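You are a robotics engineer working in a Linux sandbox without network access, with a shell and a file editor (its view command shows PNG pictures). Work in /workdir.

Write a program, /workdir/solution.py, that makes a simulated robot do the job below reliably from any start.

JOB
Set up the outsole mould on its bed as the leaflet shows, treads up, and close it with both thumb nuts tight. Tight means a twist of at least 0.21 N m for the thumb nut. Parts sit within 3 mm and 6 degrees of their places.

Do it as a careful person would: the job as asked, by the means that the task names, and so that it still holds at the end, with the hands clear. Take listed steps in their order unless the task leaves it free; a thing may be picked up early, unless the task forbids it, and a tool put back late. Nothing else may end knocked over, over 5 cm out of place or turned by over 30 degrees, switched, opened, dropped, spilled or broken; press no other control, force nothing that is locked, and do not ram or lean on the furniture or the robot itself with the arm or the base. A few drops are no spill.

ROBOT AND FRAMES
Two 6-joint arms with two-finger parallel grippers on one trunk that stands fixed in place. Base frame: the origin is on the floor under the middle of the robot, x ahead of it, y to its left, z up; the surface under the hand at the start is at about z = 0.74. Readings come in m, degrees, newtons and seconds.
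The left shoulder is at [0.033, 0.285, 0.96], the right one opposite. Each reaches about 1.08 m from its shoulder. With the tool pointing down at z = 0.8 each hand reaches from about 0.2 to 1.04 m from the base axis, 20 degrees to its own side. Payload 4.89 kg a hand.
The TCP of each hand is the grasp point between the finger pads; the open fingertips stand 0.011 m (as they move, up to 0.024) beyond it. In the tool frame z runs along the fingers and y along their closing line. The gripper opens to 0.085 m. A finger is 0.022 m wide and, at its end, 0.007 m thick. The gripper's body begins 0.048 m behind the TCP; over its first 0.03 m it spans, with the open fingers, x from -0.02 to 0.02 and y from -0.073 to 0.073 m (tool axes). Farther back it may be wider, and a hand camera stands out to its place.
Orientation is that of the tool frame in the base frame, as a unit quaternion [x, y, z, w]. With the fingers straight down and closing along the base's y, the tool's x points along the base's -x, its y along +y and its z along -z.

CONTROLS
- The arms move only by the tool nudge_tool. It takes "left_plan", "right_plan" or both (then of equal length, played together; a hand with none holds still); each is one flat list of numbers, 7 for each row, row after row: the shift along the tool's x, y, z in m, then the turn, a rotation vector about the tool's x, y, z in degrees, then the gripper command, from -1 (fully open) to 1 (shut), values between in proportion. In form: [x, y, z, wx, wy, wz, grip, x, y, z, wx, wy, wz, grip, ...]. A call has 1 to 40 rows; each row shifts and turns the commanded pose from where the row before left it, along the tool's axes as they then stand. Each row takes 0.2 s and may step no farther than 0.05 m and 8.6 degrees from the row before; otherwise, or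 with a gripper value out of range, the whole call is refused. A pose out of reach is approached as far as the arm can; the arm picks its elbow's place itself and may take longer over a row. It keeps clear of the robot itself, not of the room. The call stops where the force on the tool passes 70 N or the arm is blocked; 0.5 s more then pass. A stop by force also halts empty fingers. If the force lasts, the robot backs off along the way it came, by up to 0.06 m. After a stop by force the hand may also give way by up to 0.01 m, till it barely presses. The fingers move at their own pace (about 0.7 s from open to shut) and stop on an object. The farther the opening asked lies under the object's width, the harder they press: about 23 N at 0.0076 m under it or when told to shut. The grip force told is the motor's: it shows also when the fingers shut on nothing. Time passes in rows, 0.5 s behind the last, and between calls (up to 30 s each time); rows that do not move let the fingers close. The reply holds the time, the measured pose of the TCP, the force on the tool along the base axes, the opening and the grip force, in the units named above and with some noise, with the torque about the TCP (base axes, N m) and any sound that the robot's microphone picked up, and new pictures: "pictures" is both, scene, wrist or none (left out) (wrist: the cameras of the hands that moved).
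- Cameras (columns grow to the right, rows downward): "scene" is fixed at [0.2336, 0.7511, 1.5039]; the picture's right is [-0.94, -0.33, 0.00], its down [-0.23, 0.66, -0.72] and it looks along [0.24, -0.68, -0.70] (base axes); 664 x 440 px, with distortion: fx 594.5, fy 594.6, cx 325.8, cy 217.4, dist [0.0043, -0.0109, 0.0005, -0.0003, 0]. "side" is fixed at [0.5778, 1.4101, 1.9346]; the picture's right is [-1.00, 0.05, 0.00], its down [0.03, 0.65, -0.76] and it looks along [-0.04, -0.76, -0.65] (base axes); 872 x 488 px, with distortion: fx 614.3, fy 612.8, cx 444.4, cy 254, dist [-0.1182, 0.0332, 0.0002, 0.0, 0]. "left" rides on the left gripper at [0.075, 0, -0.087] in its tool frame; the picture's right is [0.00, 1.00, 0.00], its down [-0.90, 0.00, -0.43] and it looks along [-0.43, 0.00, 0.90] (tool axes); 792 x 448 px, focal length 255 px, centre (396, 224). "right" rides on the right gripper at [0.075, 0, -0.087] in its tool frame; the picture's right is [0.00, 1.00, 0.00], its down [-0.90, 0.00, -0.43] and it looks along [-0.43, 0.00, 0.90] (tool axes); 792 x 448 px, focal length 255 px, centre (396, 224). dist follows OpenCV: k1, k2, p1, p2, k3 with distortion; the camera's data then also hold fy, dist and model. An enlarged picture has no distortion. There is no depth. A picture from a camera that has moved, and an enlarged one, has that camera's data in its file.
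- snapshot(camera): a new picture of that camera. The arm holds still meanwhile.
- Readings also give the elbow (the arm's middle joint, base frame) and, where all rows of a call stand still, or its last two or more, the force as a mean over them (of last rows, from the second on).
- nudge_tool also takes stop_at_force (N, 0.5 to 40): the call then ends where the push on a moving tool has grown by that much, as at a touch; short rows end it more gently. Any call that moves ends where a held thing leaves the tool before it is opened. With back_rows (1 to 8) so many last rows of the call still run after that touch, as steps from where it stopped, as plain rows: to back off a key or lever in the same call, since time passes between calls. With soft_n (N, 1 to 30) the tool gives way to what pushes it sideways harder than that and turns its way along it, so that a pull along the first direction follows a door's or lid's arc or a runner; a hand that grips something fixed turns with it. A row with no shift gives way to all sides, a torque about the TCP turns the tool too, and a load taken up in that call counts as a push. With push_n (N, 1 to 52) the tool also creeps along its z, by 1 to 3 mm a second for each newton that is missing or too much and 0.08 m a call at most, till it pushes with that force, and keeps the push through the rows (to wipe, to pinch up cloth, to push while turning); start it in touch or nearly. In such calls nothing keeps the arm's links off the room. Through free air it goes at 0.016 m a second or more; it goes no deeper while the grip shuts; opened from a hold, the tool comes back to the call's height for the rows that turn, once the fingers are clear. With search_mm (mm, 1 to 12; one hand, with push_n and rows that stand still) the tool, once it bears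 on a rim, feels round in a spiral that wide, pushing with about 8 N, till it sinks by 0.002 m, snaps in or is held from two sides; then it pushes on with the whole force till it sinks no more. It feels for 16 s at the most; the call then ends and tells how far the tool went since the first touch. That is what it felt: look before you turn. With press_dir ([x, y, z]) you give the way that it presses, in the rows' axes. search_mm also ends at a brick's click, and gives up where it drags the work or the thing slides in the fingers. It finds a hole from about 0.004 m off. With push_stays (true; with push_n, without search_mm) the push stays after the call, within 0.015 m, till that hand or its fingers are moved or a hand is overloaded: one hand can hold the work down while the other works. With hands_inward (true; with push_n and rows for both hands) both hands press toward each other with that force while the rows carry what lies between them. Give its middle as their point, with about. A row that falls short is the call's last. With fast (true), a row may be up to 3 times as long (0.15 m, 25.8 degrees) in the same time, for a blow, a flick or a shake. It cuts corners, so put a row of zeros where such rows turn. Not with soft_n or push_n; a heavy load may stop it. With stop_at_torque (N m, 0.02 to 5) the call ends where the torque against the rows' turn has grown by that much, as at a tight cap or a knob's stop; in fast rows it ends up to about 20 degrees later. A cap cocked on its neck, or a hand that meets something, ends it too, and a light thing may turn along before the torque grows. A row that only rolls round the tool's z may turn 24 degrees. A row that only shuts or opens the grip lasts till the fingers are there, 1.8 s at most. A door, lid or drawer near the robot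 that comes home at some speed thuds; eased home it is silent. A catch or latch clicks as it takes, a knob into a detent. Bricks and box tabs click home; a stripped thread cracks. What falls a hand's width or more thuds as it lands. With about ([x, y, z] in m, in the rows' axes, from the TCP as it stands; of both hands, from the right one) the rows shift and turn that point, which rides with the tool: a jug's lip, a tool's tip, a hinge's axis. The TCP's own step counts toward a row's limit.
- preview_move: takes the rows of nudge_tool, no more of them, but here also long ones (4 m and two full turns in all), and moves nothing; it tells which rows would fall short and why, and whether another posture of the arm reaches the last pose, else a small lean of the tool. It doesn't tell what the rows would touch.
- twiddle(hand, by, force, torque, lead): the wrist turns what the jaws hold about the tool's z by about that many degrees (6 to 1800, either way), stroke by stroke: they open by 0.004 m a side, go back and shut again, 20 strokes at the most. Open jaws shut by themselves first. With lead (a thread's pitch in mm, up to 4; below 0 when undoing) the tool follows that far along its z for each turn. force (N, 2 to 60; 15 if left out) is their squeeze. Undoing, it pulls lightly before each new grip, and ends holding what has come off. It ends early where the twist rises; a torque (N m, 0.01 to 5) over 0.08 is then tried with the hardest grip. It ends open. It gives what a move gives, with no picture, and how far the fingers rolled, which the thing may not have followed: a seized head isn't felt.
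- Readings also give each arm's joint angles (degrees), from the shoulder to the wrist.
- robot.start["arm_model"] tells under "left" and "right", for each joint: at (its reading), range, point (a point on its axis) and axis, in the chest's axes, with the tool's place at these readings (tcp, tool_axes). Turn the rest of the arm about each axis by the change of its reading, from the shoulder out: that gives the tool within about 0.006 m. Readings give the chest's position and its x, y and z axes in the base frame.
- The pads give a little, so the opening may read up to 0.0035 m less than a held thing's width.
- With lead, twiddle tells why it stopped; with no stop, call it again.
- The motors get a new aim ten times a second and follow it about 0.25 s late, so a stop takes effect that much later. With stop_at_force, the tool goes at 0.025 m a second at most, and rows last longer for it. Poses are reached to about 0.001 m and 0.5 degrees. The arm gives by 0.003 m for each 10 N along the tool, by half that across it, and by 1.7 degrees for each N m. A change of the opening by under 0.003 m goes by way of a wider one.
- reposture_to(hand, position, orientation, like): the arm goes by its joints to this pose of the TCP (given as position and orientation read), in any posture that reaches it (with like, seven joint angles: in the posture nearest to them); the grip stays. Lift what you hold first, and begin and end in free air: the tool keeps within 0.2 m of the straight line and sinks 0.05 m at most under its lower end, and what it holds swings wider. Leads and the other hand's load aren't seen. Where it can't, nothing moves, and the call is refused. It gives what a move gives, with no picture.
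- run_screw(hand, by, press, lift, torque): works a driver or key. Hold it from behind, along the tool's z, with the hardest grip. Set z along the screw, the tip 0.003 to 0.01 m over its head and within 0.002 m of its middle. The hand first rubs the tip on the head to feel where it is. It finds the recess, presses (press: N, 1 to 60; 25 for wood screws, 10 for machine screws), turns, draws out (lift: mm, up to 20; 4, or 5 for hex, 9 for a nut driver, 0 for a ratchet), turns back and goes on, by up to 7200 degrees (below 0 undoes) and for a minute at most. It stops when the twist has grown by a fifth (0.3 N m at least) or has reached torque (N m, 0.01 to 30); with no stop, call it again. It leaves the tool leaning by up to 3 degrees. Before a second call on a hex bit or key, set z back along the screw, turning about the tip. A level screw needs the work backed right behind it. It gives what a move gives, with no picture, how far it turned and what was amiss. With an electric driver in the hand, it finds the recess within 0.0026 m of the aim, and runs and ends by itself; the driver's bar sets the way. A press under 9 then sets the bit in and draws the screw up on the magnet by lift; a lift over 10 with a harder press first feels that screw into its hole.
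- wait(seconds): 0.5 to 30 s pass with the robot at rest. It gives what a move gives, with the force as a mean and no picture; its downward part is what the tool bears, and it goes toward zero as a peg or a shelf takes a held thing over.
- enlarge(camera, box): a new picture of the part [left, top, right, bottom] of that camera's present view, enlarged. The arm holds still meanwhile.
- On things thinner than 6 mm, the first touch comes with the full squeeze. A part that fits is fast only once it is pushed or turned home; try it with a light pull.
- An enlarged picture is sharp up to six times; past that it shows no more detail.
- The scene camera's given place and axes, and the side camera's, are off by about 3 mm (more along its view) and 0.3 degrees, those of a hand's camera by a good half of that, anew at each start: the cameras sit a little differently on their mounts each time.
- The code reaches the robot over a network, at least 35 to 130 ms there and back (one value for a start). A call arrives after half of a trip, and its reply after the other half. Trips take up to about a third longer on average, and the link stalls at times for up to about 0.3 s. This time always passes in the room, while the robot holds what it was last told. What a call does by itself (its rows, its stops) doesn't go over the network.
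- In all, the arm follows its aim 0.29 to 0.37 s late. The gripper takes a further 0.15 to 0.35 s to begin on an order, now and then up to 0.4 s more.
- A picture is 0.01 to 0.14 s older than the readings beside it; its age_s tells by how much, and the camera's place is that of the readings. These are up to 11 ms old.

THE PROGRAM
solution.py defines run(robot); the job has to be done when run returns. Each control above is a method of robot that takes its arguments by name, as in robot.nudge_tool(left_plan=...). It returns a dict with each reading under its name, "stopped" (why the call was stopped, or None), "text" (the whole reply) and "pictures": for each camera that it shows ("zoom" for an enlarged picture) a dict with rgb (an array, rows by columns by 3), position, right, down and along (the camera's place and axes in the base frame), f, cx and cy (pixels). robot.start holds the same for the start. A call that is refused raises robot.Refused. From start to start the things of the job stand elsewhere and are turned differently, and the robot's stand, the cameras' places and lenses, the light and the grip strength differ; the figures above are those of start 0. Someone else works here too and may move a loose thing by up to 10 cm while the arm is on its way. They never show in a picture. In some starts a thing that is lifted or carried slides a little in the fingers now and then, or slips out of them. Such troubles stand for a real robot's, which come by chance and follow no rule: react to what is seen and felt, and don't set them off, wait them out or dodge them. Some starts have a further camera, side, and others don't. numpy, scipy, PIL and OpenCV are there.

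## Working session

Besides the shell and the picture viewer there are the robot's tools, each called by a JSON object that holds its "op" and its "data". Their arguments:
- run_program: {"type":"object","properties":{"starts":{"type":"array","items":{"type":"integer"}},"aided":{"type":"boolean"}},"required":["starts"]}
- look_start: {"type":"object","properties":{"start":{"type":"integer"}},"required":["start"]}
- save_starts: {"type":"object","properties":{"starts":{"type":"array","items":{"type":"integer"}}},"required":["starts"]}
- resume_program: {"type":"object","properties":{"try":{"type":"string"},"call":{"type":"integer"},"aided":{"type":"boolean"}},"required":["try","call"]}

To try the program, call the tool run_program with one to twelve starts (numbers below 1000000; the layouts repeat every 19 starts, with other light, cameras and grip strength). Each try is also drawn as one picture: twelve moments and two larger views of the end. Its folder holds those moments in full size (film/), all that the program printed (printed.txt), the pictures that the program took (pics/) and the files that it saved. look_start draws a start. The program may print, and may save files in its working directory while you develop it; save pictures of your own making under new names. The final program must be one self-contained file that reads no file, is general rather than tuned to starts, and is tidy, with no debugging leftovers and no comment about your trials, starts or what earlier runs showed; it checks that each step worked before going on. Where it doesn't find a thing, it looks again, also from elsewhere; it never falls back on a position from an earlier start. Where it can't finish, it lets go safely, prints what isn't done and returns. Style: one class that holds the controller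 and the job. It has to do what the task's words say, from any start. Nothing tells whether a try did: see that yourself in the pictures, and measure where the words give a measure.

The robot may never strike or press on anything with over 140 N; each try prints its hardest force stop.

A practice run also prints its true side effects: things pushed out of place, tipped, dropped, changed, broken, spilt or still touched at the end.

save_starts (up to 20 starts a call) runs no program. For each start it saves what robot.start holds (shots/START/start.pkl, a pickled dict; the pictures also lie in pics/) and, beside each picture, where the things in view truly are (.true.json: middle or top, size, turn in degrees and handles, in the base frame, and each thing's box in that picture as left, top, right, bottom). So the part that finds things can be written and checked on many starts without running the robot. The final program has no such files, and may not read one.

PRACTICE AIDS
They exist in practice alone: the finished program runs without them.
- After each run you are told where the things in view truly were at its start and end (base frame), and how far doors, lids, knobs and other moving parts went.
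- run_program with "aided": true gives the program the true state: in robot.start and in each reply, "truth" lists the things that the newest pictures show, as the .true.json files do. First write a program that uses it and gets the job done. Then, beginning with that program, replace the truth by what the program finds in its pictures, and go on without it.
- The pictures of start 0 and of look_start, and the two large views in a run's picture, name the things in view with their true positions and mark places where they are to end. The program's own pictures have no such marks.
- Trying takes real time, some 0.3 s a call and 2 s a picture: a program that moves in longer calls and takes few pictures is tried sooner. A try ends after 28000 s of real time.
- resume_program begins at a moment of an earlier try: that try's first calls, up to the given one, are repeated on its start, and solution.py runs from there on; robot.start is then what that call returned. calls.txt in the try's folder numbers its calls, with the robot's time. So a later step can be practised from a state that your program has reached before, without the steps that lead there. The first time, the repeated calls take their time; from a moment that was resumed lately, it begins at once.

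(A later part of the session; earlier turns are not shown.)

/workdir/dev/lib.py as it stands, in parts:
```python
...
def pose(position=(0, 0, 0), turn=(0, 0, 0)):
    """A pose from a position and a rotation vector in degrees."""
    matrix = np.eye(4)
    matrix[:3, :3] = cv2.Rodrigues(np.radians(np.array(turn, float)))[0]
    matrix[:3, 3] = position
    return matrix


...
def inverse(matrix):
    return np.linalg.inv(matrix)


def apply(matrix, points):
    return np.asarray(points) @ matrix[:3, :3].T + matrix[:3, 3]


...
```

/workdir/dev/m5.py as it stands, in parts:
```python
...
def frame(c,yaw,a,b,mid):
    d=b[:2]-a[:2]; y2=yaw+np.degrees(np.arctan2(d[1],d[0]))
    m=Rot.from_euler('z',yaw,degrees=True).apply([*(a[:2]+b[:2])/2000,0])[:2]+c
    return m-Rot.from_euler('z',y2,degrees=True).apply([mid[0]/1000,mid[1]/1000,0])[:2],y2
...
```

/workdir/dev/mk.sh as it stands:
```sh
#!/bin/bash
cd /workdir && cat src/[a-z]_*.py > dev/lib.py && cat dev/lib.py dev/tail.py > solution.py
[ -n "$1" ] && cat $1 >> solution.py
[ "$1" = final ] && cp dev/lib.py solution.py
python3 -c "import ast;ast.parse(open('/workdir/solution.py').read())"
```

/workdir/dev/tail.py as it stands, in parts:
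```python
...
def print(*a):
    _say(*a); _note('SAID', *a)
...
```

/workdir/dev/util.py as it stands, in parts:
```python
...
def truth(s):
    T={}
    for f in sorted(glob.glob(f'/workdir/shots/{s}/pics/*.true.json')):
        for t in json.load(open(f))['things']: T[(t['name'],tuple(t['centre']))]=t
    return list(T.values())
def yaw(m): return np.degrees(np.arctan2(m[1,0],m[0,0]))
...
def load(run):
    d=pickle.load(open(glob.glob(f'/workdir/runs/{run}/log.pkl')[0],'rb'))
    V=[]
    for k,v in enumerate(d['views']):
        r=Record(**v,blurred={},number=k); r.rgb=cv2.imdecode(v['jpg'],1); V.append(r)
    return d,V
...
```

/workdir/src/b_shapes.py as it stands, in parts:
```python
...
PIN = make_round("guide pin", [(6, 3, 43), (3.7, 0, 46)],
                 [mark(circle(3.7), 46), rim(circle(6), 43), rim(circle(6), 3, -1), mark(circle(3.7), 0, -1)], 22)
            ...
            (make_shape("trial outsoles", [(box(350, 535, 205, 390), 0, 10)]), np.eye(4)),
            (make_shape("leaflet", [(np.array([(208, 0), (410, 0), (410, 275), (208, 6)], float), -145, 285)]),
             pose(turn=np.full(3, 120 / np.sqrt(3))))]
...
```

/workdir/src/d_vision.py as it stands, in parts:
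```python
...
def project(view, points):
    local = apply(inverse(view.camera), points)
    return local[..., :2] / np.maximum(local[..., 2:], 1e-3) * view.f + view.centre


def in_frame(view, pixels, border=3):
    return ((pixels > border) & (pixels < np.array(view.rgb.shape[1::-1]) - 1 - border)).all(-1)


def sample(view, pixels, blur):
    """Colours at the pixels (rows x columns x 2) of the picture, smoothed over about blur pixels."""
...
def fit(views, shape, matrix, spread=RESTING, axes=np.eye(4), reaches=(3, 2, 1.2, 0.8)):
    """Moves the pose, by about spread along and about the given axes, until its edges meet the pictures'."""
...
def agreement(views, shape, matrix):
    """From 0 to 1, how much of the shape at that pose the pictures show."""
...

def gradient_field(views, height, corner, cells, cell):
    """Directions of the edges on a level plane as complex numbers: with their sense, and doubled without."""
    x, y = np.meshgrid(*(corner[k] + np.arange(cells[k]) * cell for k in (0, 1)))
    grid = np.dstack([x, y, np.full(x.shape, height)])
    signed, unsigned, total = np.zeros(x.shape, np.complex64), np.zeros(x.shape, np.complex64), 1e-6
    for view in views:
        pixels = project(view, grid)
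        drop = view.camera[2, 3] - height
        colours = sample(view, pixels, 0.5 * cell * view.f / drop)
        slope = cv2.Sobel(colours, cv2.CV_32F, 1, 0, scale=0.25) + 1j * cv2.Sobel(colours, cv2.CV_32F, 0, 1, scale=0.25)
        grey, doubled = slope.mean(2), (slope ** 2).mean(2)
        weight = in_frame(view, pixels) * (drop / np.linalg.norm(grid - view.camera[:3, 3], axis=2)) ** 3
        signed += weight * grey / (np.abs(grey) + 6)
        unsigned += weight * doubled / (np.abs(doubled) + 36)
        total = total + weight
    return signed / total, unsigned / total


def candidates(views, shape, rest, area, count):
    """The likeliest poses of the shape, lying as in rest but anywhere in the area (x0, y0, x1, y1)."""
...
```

View /tmp/a.png

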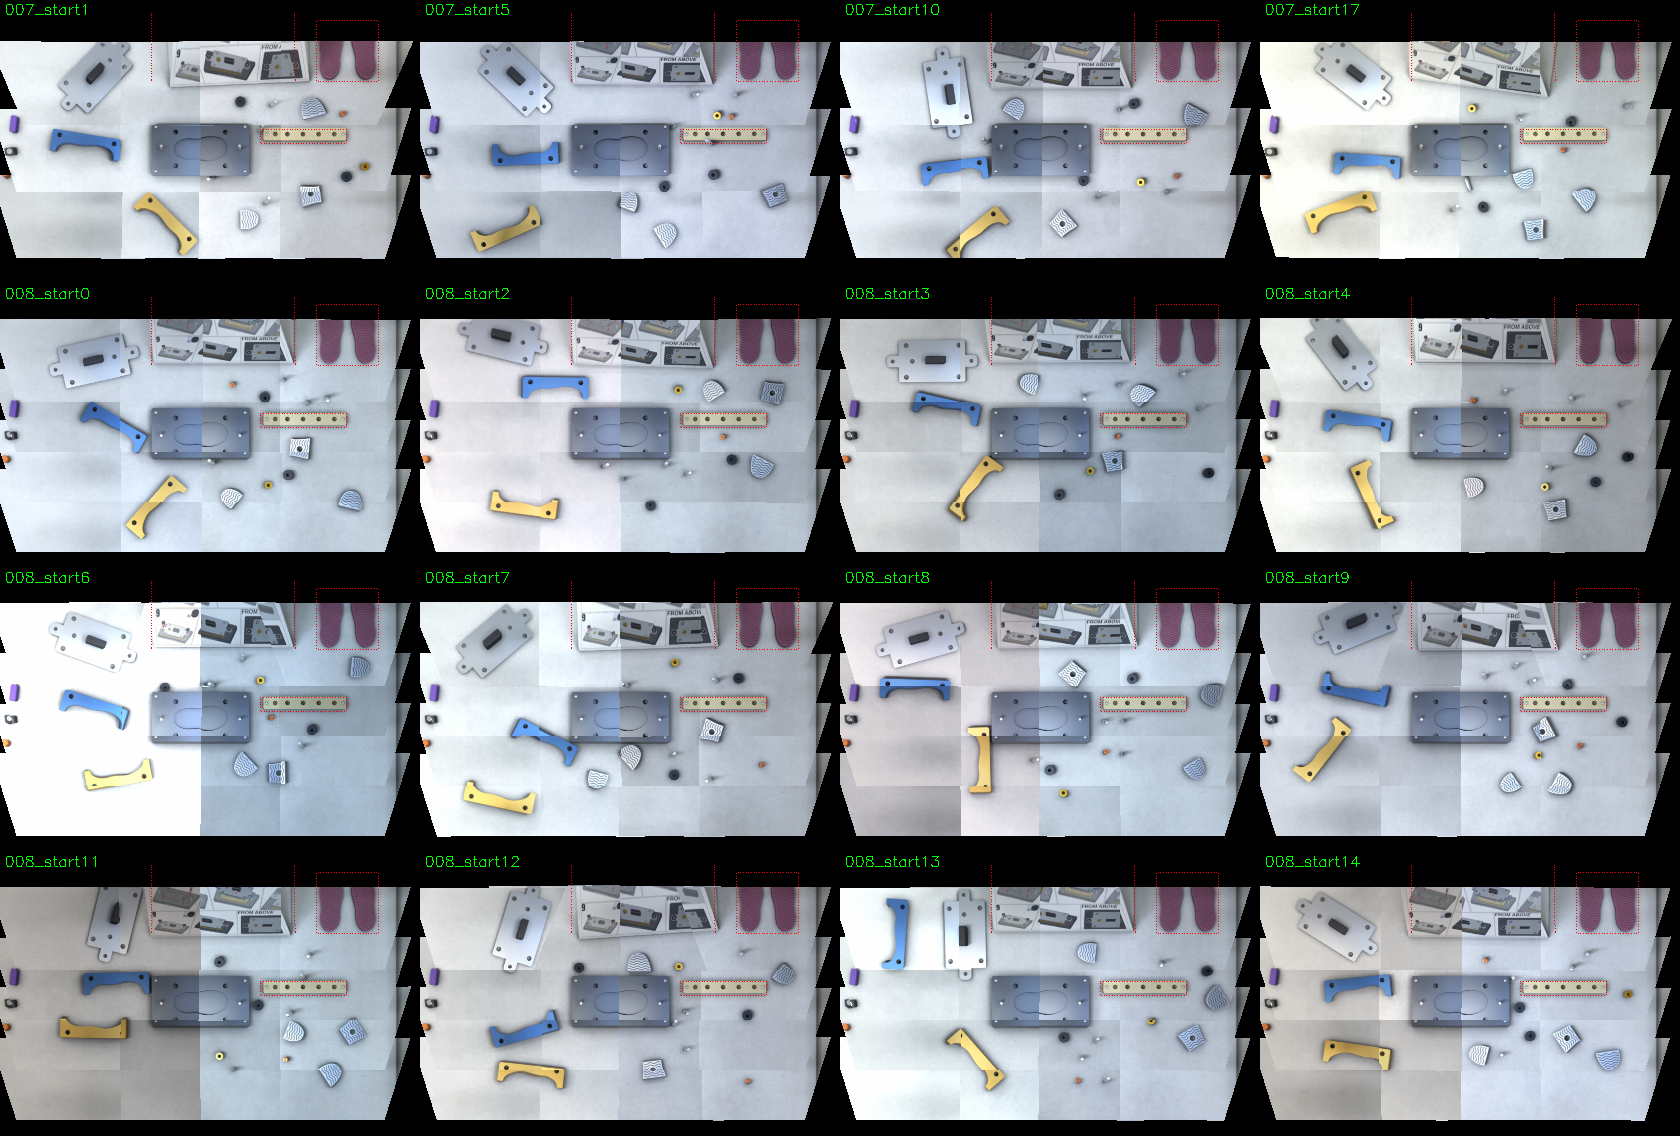

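```bash
cd /workdir && python3 - <<'E'
s=open('src/b_shapes.py').read()
s=s.replace("[(208, 0), (410, 0), (410, 275), (208, 6)], float), -145, 285)","[(190, 0), (410, 0), (410, 275), (360, 275), (190, 35)], float), -165, 345)")
open('src/b_shapes.py','w').write(s)
s=open('src/d_vision.py').read()
s=s.replace('''def gradient_field(''','''def showing(views, shape, matrix):
    """The views that have a good part of the shape in their frame."""
    return [view for view in views if in_frame(view, project(view, apply(matrix, shape.hull))).mean() > 0.3]


def tint(views, shape, matrix):
    """The logarithm of the shape's red, green and blue, each against the picture's usual level."""
    ratios = []
    for view in views:
        pixels = project(view, apply(matrix, shape.patches))
        usual = np.percentile(view.rgb[::8, ::8], 70, axis=(0, 1))
        ratios += list((sample(view, pixels[None], 1)[0][in_frame(view, pixels)] + 5) / (usual + 5))
    return np.log(np.median(ratios, axis=0)) if ratios else np.zeros(3)


def gradient_field(''',1)
open('src/d_vision.py','w').write(s)
E
dev/mk.sh; cd dev; cat >> util.py <<'E'
RUNS=['007_start%d'%s for s in (1,5,10,17)]+['008_start%d'%s for s in (0,2,3,4,6,7,8,9,11,12,13,14)]
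TN={'heel insert':'heel tread insert','arch insert':'arch tread insert','toe insert':'toe tread insert','blue side ring':'side ring','yellow side ring':'side ring','lid':'mould lid'}
E
cat > t6.py <<'E'
from util import *
import sys
from collections import defaultdict
stat=defaultdict(list); T0=defaultdict(float)
shapes=[globals()[n] for n in sys.argv[1:]]
for r in RUNS:
    d,V=load(r); S=[v for v in V if 'survey' in v.by]; tr=truth(int(r.split('start')[1]))
    bx,by=d['bed'][:2,3]; area=(bx-0.36,by-0.58,bx+0.36,by+0.52)
    for sh in shapes:
        t=time.time()
        want=[q for q in tr if q['name']==TN.get(sh.name,sh.name) and q['tilt']==0]
        cs=candidates(S,sh,pose((0,0,0.74)),area,60 if sh is PIN else 8)
        T0[sh.name+' c']+=time.time()-t
        for k,c in enumerate(cs):
            vs=showing(S,sh,c)
            if not vs: continue
            m=fit(vs,sh,c); a=agreement(vs,sh,m)
            e=[np.hypot(*(m[:2,3]-q['centre'][:2])) for q in want]
            ok=min(e)<0.004
            dy=(yaw(m)-want[np.argmin(e)]['yaw']+180)%360-180
            stat[sh.name].append((r,k,ok,a,min(e)*1e3,dy,tint(vs,sh,m) if len(sh.patches) else np.zeros(3),apply(inverse(d['bed']),m[:3,3])[:2]))
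        T0[sh.name]+=time.time()-t
for n,L in stat.items():
    print(n,'time',round(T0[n+' c']/16,1),round(T0[n]/16,1))
    good=[l for l in L if l[2]]; bad=sorted([l for l in L if not l[2]],key=lambda l:-l[3])
    print(' good',len(good),'rank',[l[1] for l in good]); print('  agr',np.array([l[3] for l in good])); print('  err',np.array([l[4] for l in good]).round(1))
    if not globals().get(n) and n not in('guide pin','thumb nut','size button','sprue bush'): print('  dyaw',np.array([l[5] for l in good]).round(1))
    t=np.array([l[6] for l in good if l[3]>0.4]); f=np.c_[t.mean(1),t[:,0]-t[:,1],t[:,0]-t[:,2]]; print('  tint',f.min(0),f.max(0))
    for l in bad[:5]: print('  bad',l[0],l[1],round(l[3],2),l[6],l[7])
E
(python3 t6.py HEEL ARCH TOE > /tmp/o1 &  python3 t6.py PIN NUT BUSH BUTTON LID BLUE_RING YELLOW_RING > /tmp/o2; wait); cat /tmp/o1 /tmp/o2
```

```text
heel insert time 6.3 6.4
 good 16 rank [0, 0, 0, 0, 0, 0, 0, 0, 0, 0, 0, 0, 0, 0, 0, 0]
  agr [0.86 0.87 0.84 0.81 0.83 0.82 0.84 0.72 0.93 0.86 0.83 0.83 0.84 0.93 0.82 0.83]
  err [0.6 0.2 0.4 0.5 0.  0.6 0.6 0.4 0.7 0.5 0.3 0.2 0.6 0.3 1.1 0.5]
  dyaw [ 0.1 -0.3 -0.5  0.2  0.   0.1 -0.5  0.3  0.3 -0.3  0.2  0.1 -0.5  0.2  0.   0. ]
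  tint [0. 0. 0.] [0. 0. 0.]
  bad 008_start3 1 0.85 [0. 0. 0.] [0.49 0.24]
  bad 007_start10 1 0.84 [0. 0. 0.] [0.49 0.24]
  bad 008_start4 2 0.84 [0. 0. 0.] [0.49 0.24]
  bad 008_start13 1 0.84 [0. 0. 0.] [0.49 0.24]
  bad 007_start5 1 0.84 [0. 0. 0.] [0.49 0.24]
arch insert time 7.4 7.5
 good 16 rank [0, 0, 0, 0, 0, 0, 0, 0, 0, 0, 0, 0, 0, 0, 0, 0]
  agr [0.7  0.89 0.74 0.96 0.87 0.86 0.95 0.92 0.87 0.87 0.83 0.89 0.93 0.88 0.93 0.7 ]
  err [0.4 1.1 0.8 0.1 0.3 0.4 0.6 1.1 0.3 0.3 0.8 0.5 0.3 0.6 0.1 0.6]
  dyaw [ 0.3  0.1  0.3  0.2  0.1 -0.2  0.1  0.2 -0.4 -0.1 -0.2 -0.5  0.   0.3 -0.6 -0.3]
  tint [0. 0. 0.] [0. 0. 0.]
  bad 007_start1 3 0.73 [0. 0. 0.] [0.49 0.29]
  bad 007_start17 6 0.72 [0. 0. 0.] [0.49 0.29]
  bad 008_start13 3 0.71 [0. 0. 0.] [0.49 0.29]
  bad 008_start4 4 0.71 [0. 0. 0.] [0.49 0.29]
  bad 007_start10 6 0.7 [0. 0. 0.] [0.49 0.29]
toe insert time 7.5 7.7
 good 16 rank [0, 0, 0, 0, 0, 0, 0, 0, 0, 0, 0, 0, 0, 0, 0, 0]
  agr [0.88 0.84 0.91 0.83 0.94 0.85 0.87 0.86 0.78 0.82 0.92 0.84 0.84 0.83 0.87 0.91]
  err [0.9 0.3 1.2 0.8 0.7 0.9 1.  0.5 1.3 1.5 0.7 0.4 0.1 1.1 1.1 0.9]
  dyaw [-0.3 -0.4  0.4  0.5  0.4  0.4  0.2  0.3 -0.6 -0.5  0.3  0.2 -0.4  0.1  0.4 -0.1]
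  tint [0. 0. 0.] [0. 0. 0.]
  bad 008_start3 1 0.68 [0. 0. 0.] [-0.04  0.16]
  bad 008_start6 1 0.67 [0. 0. 0.] [0.48 0.15]
  bad 008_start13 2 0.65 [0. 0. 0.] [0.51 0.01]
  bad 007_start10 2 0.64 [0. 0. 0.] [0.45 0.09]
  bad 008_start8 1 0.64 [0. 0. 0.] [0.5  0.08]
guide pin time 2.0 2.5
 good 63 rank [16, 17, 20, 23, 6, 21, 25, 31, 4, 16, 17, 24, 11, 19, 33, 9, 13, 23, 25, 9, 12, 17, 18, 18, 20, 21, 28, 12, 13, 21, 38, 13, 19, 24, 30, 11, 22, 23, 24, 6, 10, 14, 17, 6, 16, 23, 26, 3, 17, 18, 19, 13, 17, 18, 21, 9, 12, 13, 17, 5, 13, 15, 16]
  agr [0.78 0.73 0.65 0.57 0.64 0.75 0.8  0.74 0.83 0.75 0.77 0.73 0.75 0.76 0.69 0.7  0.64 0.73 0.66 0.81 0.8  0.79 0.7  0.74 0.59 0.76 0.55 0.74 0.83 0.68 0.74 0.7  0.72 0.7  0.66 0.79 0.76 0.76 0.79
 0.85 0.79 0.74 0.74 0.7  0.74 0.76 0.74 0.69 0.76 0.63 0.73 0.7  0.72 0.7  0.76 0.72 0.78 0.71 0.63 0.82 0.66 0.77 0.71]
  err [0.1 0.4 0.3 0.4 0.3 0.3 0.3 0.5 0.5 0.4 0.9 0.6 0.9 0.5 0.4 0.6 0.6 0.9 0.3 0.5 0.3 0.6 0.7 0.3 0.4 0.7 0.6 0.4 0.1 0.6 0.3 0.7 0.5 0.3 0.8 0.2 0.3 0.3 0.3 0.4 0.3 0.8 0.8 0.2 0.5 0.6 0.5 0.5 0.4
 0.4 0.4 0.4 0.7 0.3 0.7 0.2 0.2 0.3 0.4 0.3 0.5 0.7 0.6]
  tint [-0.69 -0.04 -0.07] [-0.09  0.02  0.11]
  bad 008_start12 23 0.71 [-0.35 -0.75 -0.98] [ 0.38 -0.24]
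  bad 008_start9 2 0.62 [-0.75 -0.72 -0.68] [-0.36  0.21]
  bad 008_start13 11 0.6 [-0.32 -0.68 -0.89] [ 0.11 -0.24]
  bad 007_start17 1 0.59 [-2.51 -2.45 -2.35] [-0.36 -0.03]
  bad 008_start6 2 0.55 [-0. -0. -0.] [-0.41  0.2 ]
thumb nut time 2.1 2.2
 good 32 rank [0, 1, 0, 1, 0, 1, 0, 1, 0, 1, 0, 1, 0, 1, 0, 1, 0, 1, 0, 1, 0, 1, 0, 1, 0, 1, 0, 1, 0, 1, 0, 1]
  agr [0.84 0.74 0.78 0.78 0.85 0.79 0.84 0.73 0.82 0.86 0.83 0.79 0.87 0.83 0.84 0.84 0.73 0.85 0.84 0.83 0.82 0.82 0.75 0.84 0.84 0.76 0.8  0.82 0.74 0.78 0.79 0.8 ]
  err [0.4 0.2 0.7 0.5 0.4 1.  0.5 0.5 0.7 0.1 0.4 0.3 0.3 0.2 0.3 0.  0.4 0.  0.7 0.4 0.3 0.5 0.3 0.5 0.7 0.6 0.7 0.3 0.2 0.1 0.3 0.4]
  tint [-1.53 -0.12 -0.32] [-1.04 -0.03 -0.13]
  bad 007_start10 7 0.45 [-0.32 -0.29 -0.25] [0.45 0.13]
  bad 008_start11 4 0.45 [-0.1  -0.03  0.03] [ 0.39 -0.24]
  bad 007_start1 2 0.38 [-0.32 -0.52 -1.29] [ 0.49 -0.05]
  bad 007_start5 4 0.38 [-0.95 -0.94 -0.94] [ 0.29 -0.07]
  bad 008_start14 2 0.38 [-0.34 -0.57 -1.36] [0.5  0.02]
sprue bush time 2.0 2.1
 good 16 rank [0, 0, 0, 0, 0, 0, 0, 0, 0, 0, 0, 0, 0, 0, 0, 0]
  agr [0.94 0.91 0.92 0.92 0.95 0.93 0.95 0.93 0.93 0.87 0.91 0.91 0.93 0.95 0.88 0.94]
  err [0.5 0.  0.8 0.4 0.3 0.4 0.1 0.4 0.2 1.  0.5 0.6 0.2 0.6 0.3 0.4]
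  tint [-0.82  0.08  0.82] [-0.18  0.26  1.26]
  bad 008_start12 1 0.48 [-0.28 -0.5  -0.66] [ 0.38 -0.24]
  bad 007_start10 1 0.45 [-0.4  -0.62 -0.69] [ 0.41 -0.08]
  bad 008_start9 1 0.44 [-0.24 -0.5  -0.6 ] [ 0.36 -0.08]
  bad 008_start7 1 0.42 [-0.31 -0.45 -0.54] [ 0.42 -0.14]
  bad 008_start8 7 0.41 [-0.21 -0.18 -0.11] [ 0.44 -0.15]
size button time 2.0 2.1
 good 12 rank [5, 7, 7, 7, 7, 6, 7, 6, 7, 7, 6, 5]
  agr [0.84 0.83 0.88 0.92 0.84 0.91 0.97 0.95 0.81 0.84 0.76 0.76]
  err [0.5 0.5 0.6 0.5 0.4 0.4 0.4 0.1 0.5 0.3 1.2 0.6]
  tint [-0.61  0.45  0.81] [-0.35  0.58  1.02]
  bad 007_start10 1 0.58 [-1.41 -1.28 -1.09] [-0.33 -0.05]
  bad 007_start5 3 0.55 [-1.56 -1.37 -1.13] [-0.36 -0.03]
  bad 008_start4 1 0.47 [-1.53 -1.27 -1.07] [-0.38  0.05]
  bad 007_start5 1 0.44 [-1.2 -1.3 -1.5] [-0.41 -0.28]
  bad 008_start6 1 0.43 [-1.64 -1.28 -0.93] [-0.39  0.06]
lid time 2.4 2.6
 good 16 rank [0, 0, 0, 0, 0, 0, 0, 0, 0, 0, 0, 0, 0, 0, 0, 0]
  agr [0.64 0.81 0.82 0.76 0.84 0.71 0.83 0.76 0.77 0.68 0.85 0.66 0.86 0.74 0.77 0.86]
  err [0.6 0.4 0.6 0.4 0.5 0.4 0.2 0.4 0.9 0.8 0.2 0.4 0.9 0.5 0.6 0.5]
  dyaw [ 0.2  0.2  0.4  0.  -0.4  0.4  0.5 -0.4  0.   0.3 -0.2  0.1  0.2 -0.1  0.3  0.2]
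  tint [-1.3  -0.07 -0.14] [-0.93 -0.02 -0.05]
  bad 007_start1 7 0.44 [0. 0. 0.] [-0.25  0.35]
  bad 007_start1 6 0.37 [0. 0. 0.] [-0.27  0.33]
  bad 008_start9 7 0.36 [0. 0. 0.] [-0.23  0.36]
  bad 007_start10 5 0.35 [-0.29 -0.27 -0.23] [-0.3   0.29]
  bad 008_start3 5 0.34 [-1.14 -1.12 -1.07] [-0.31  0.22]
blue side ring time 1.8 1.9
 good 32 rank [0, 1, 0, 1, 0, 1, 0, 1, 0, 1, 0, 1, 0, 1, 0, 1, 0, 1, 0, 1, 0, 1, 0, 1, 0, 1, 0, 1, 0, 1, 0, 1]
  agr [0.93 0.73 0.81 0.8  0.89 0.73 0.88 0.69 0.88 0.69 0.9  0.75 0.94 0.67 0.94 0.71 0.9  0.7  0.95 0.71 0.89 0.65 0.93 0.72 0.91 0.77 0.92 0.75 0.92 0.68 0.9  0.69]
  err [0.8 0.3 0.8 0.1 0.6 0.7 0.5 0.1 0.3 0.5 0.6 0.6 0.3 0.  0.6 0.3 0.2 0.4 0.4 0.9 0.7 0.4 0.4 0.9 0.7 1.1 0.2 0.4 1.  0.6 0.3 0.2]
  dyaw [  -0.3 -180.     0.2  179.7    0.4  179.9   -0.1 -179.7    0.   180.     0.2 -179.6   -0.1  179.6   -0.1  180.     0.4 -179.7   -0.4  179.8    0.   179.6    0.2 -179.6    0.2 -180.    -0.1  179.6
   -0.  -179.7   -0.5  179.9]
  tint [-0.71 -0.48 -0.91] [-0.13  0.18  0.81]
  bad 007_start5 3 0.49 [-0.98 -0.54 -0.1 ] [-0.3  -0.01]
  bad 008_start12 7 0.48 [ 0.02 -0.14 -0.75] [-0.28 -0.22]
  bad 007_start10 6 0.45 [-0.04 -0.17 -0.64] [-0.18 -0.25]
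  bad 008_start3 2 0.45 [-1.05 -0.6  -0.2 ] [-0.29  0.08]
  bad 008_start12 2 0.45 [-0.97 -0.49 -0.12] [-0.3  -0.08]
yellow side ring time 1.8 1.9
 good 32 rank [0, 1, 0, 1, 0, 1, 0, 1, 0, 1, 0, 1, 0, 1, 0, 1, 0, 1, 0, 1, 0, 1, 0, 1, 0, 1, 0, 1, 0, 1, 0, 1]
  agr [0.9  0.74 0.95 0.71 0.93 0.76 0.94 0.71 0.89 0.67 0.97 0.71 0.95 0.74 0.97 0.66 0.93 0.7  0.92 0.79 0.93 0.75 0.96 0.77 0.99 0.69 0.95 0.76 0.96 0.79 0.94 0.71]
  err [0.5 0.8 0.  0.9 0.6 0.6 0.1 0.5 0.5 0.3 0.5 0.7 0.2 0.4 0.2 0.3 0.4 0.2 0.8 0.5 0.4 0.6 0.8 0.5 1.  0.6 0.3 0.2 0.6 0.9 0.1 0.2]
  dyaw [   0.   179.7   -0.3 -179.9   -0.1 -179.6    0.4  179.9   -0.  -180.     0.4 -179.8   -0.3  179.9   -0.   179.9    0.4 -179.5   -0.2  179.5   -0.4 -179.9    0.5 -179.8    0.  -179.8   -0.4  179.9
    0.3  179.9   -0.1  179.5]
  tint [-0.71 -0.48 -0.91] [-0.13  0.18  0.81]
  bad 007_start5 5 0.46 [-0.98 -0.54 -0.1 ] [-0.3  -0.01]
  bad 008_start12 2 0.45 [ 0.02 -0.14 -0.75] [-0.25 -0.22]
  bad 008_start3 2 0.45 [-0.01 -0.17 -0.64] [-0.2  -0.17]
  bad 008_start3 4 0.44 [-1.05 -0.6  -0.2 ] [-0.29  0.08]
  bad 008_start4 5 0.44 [ 0.01 -0.17 -0.76] [-0.27 -0.17]
```

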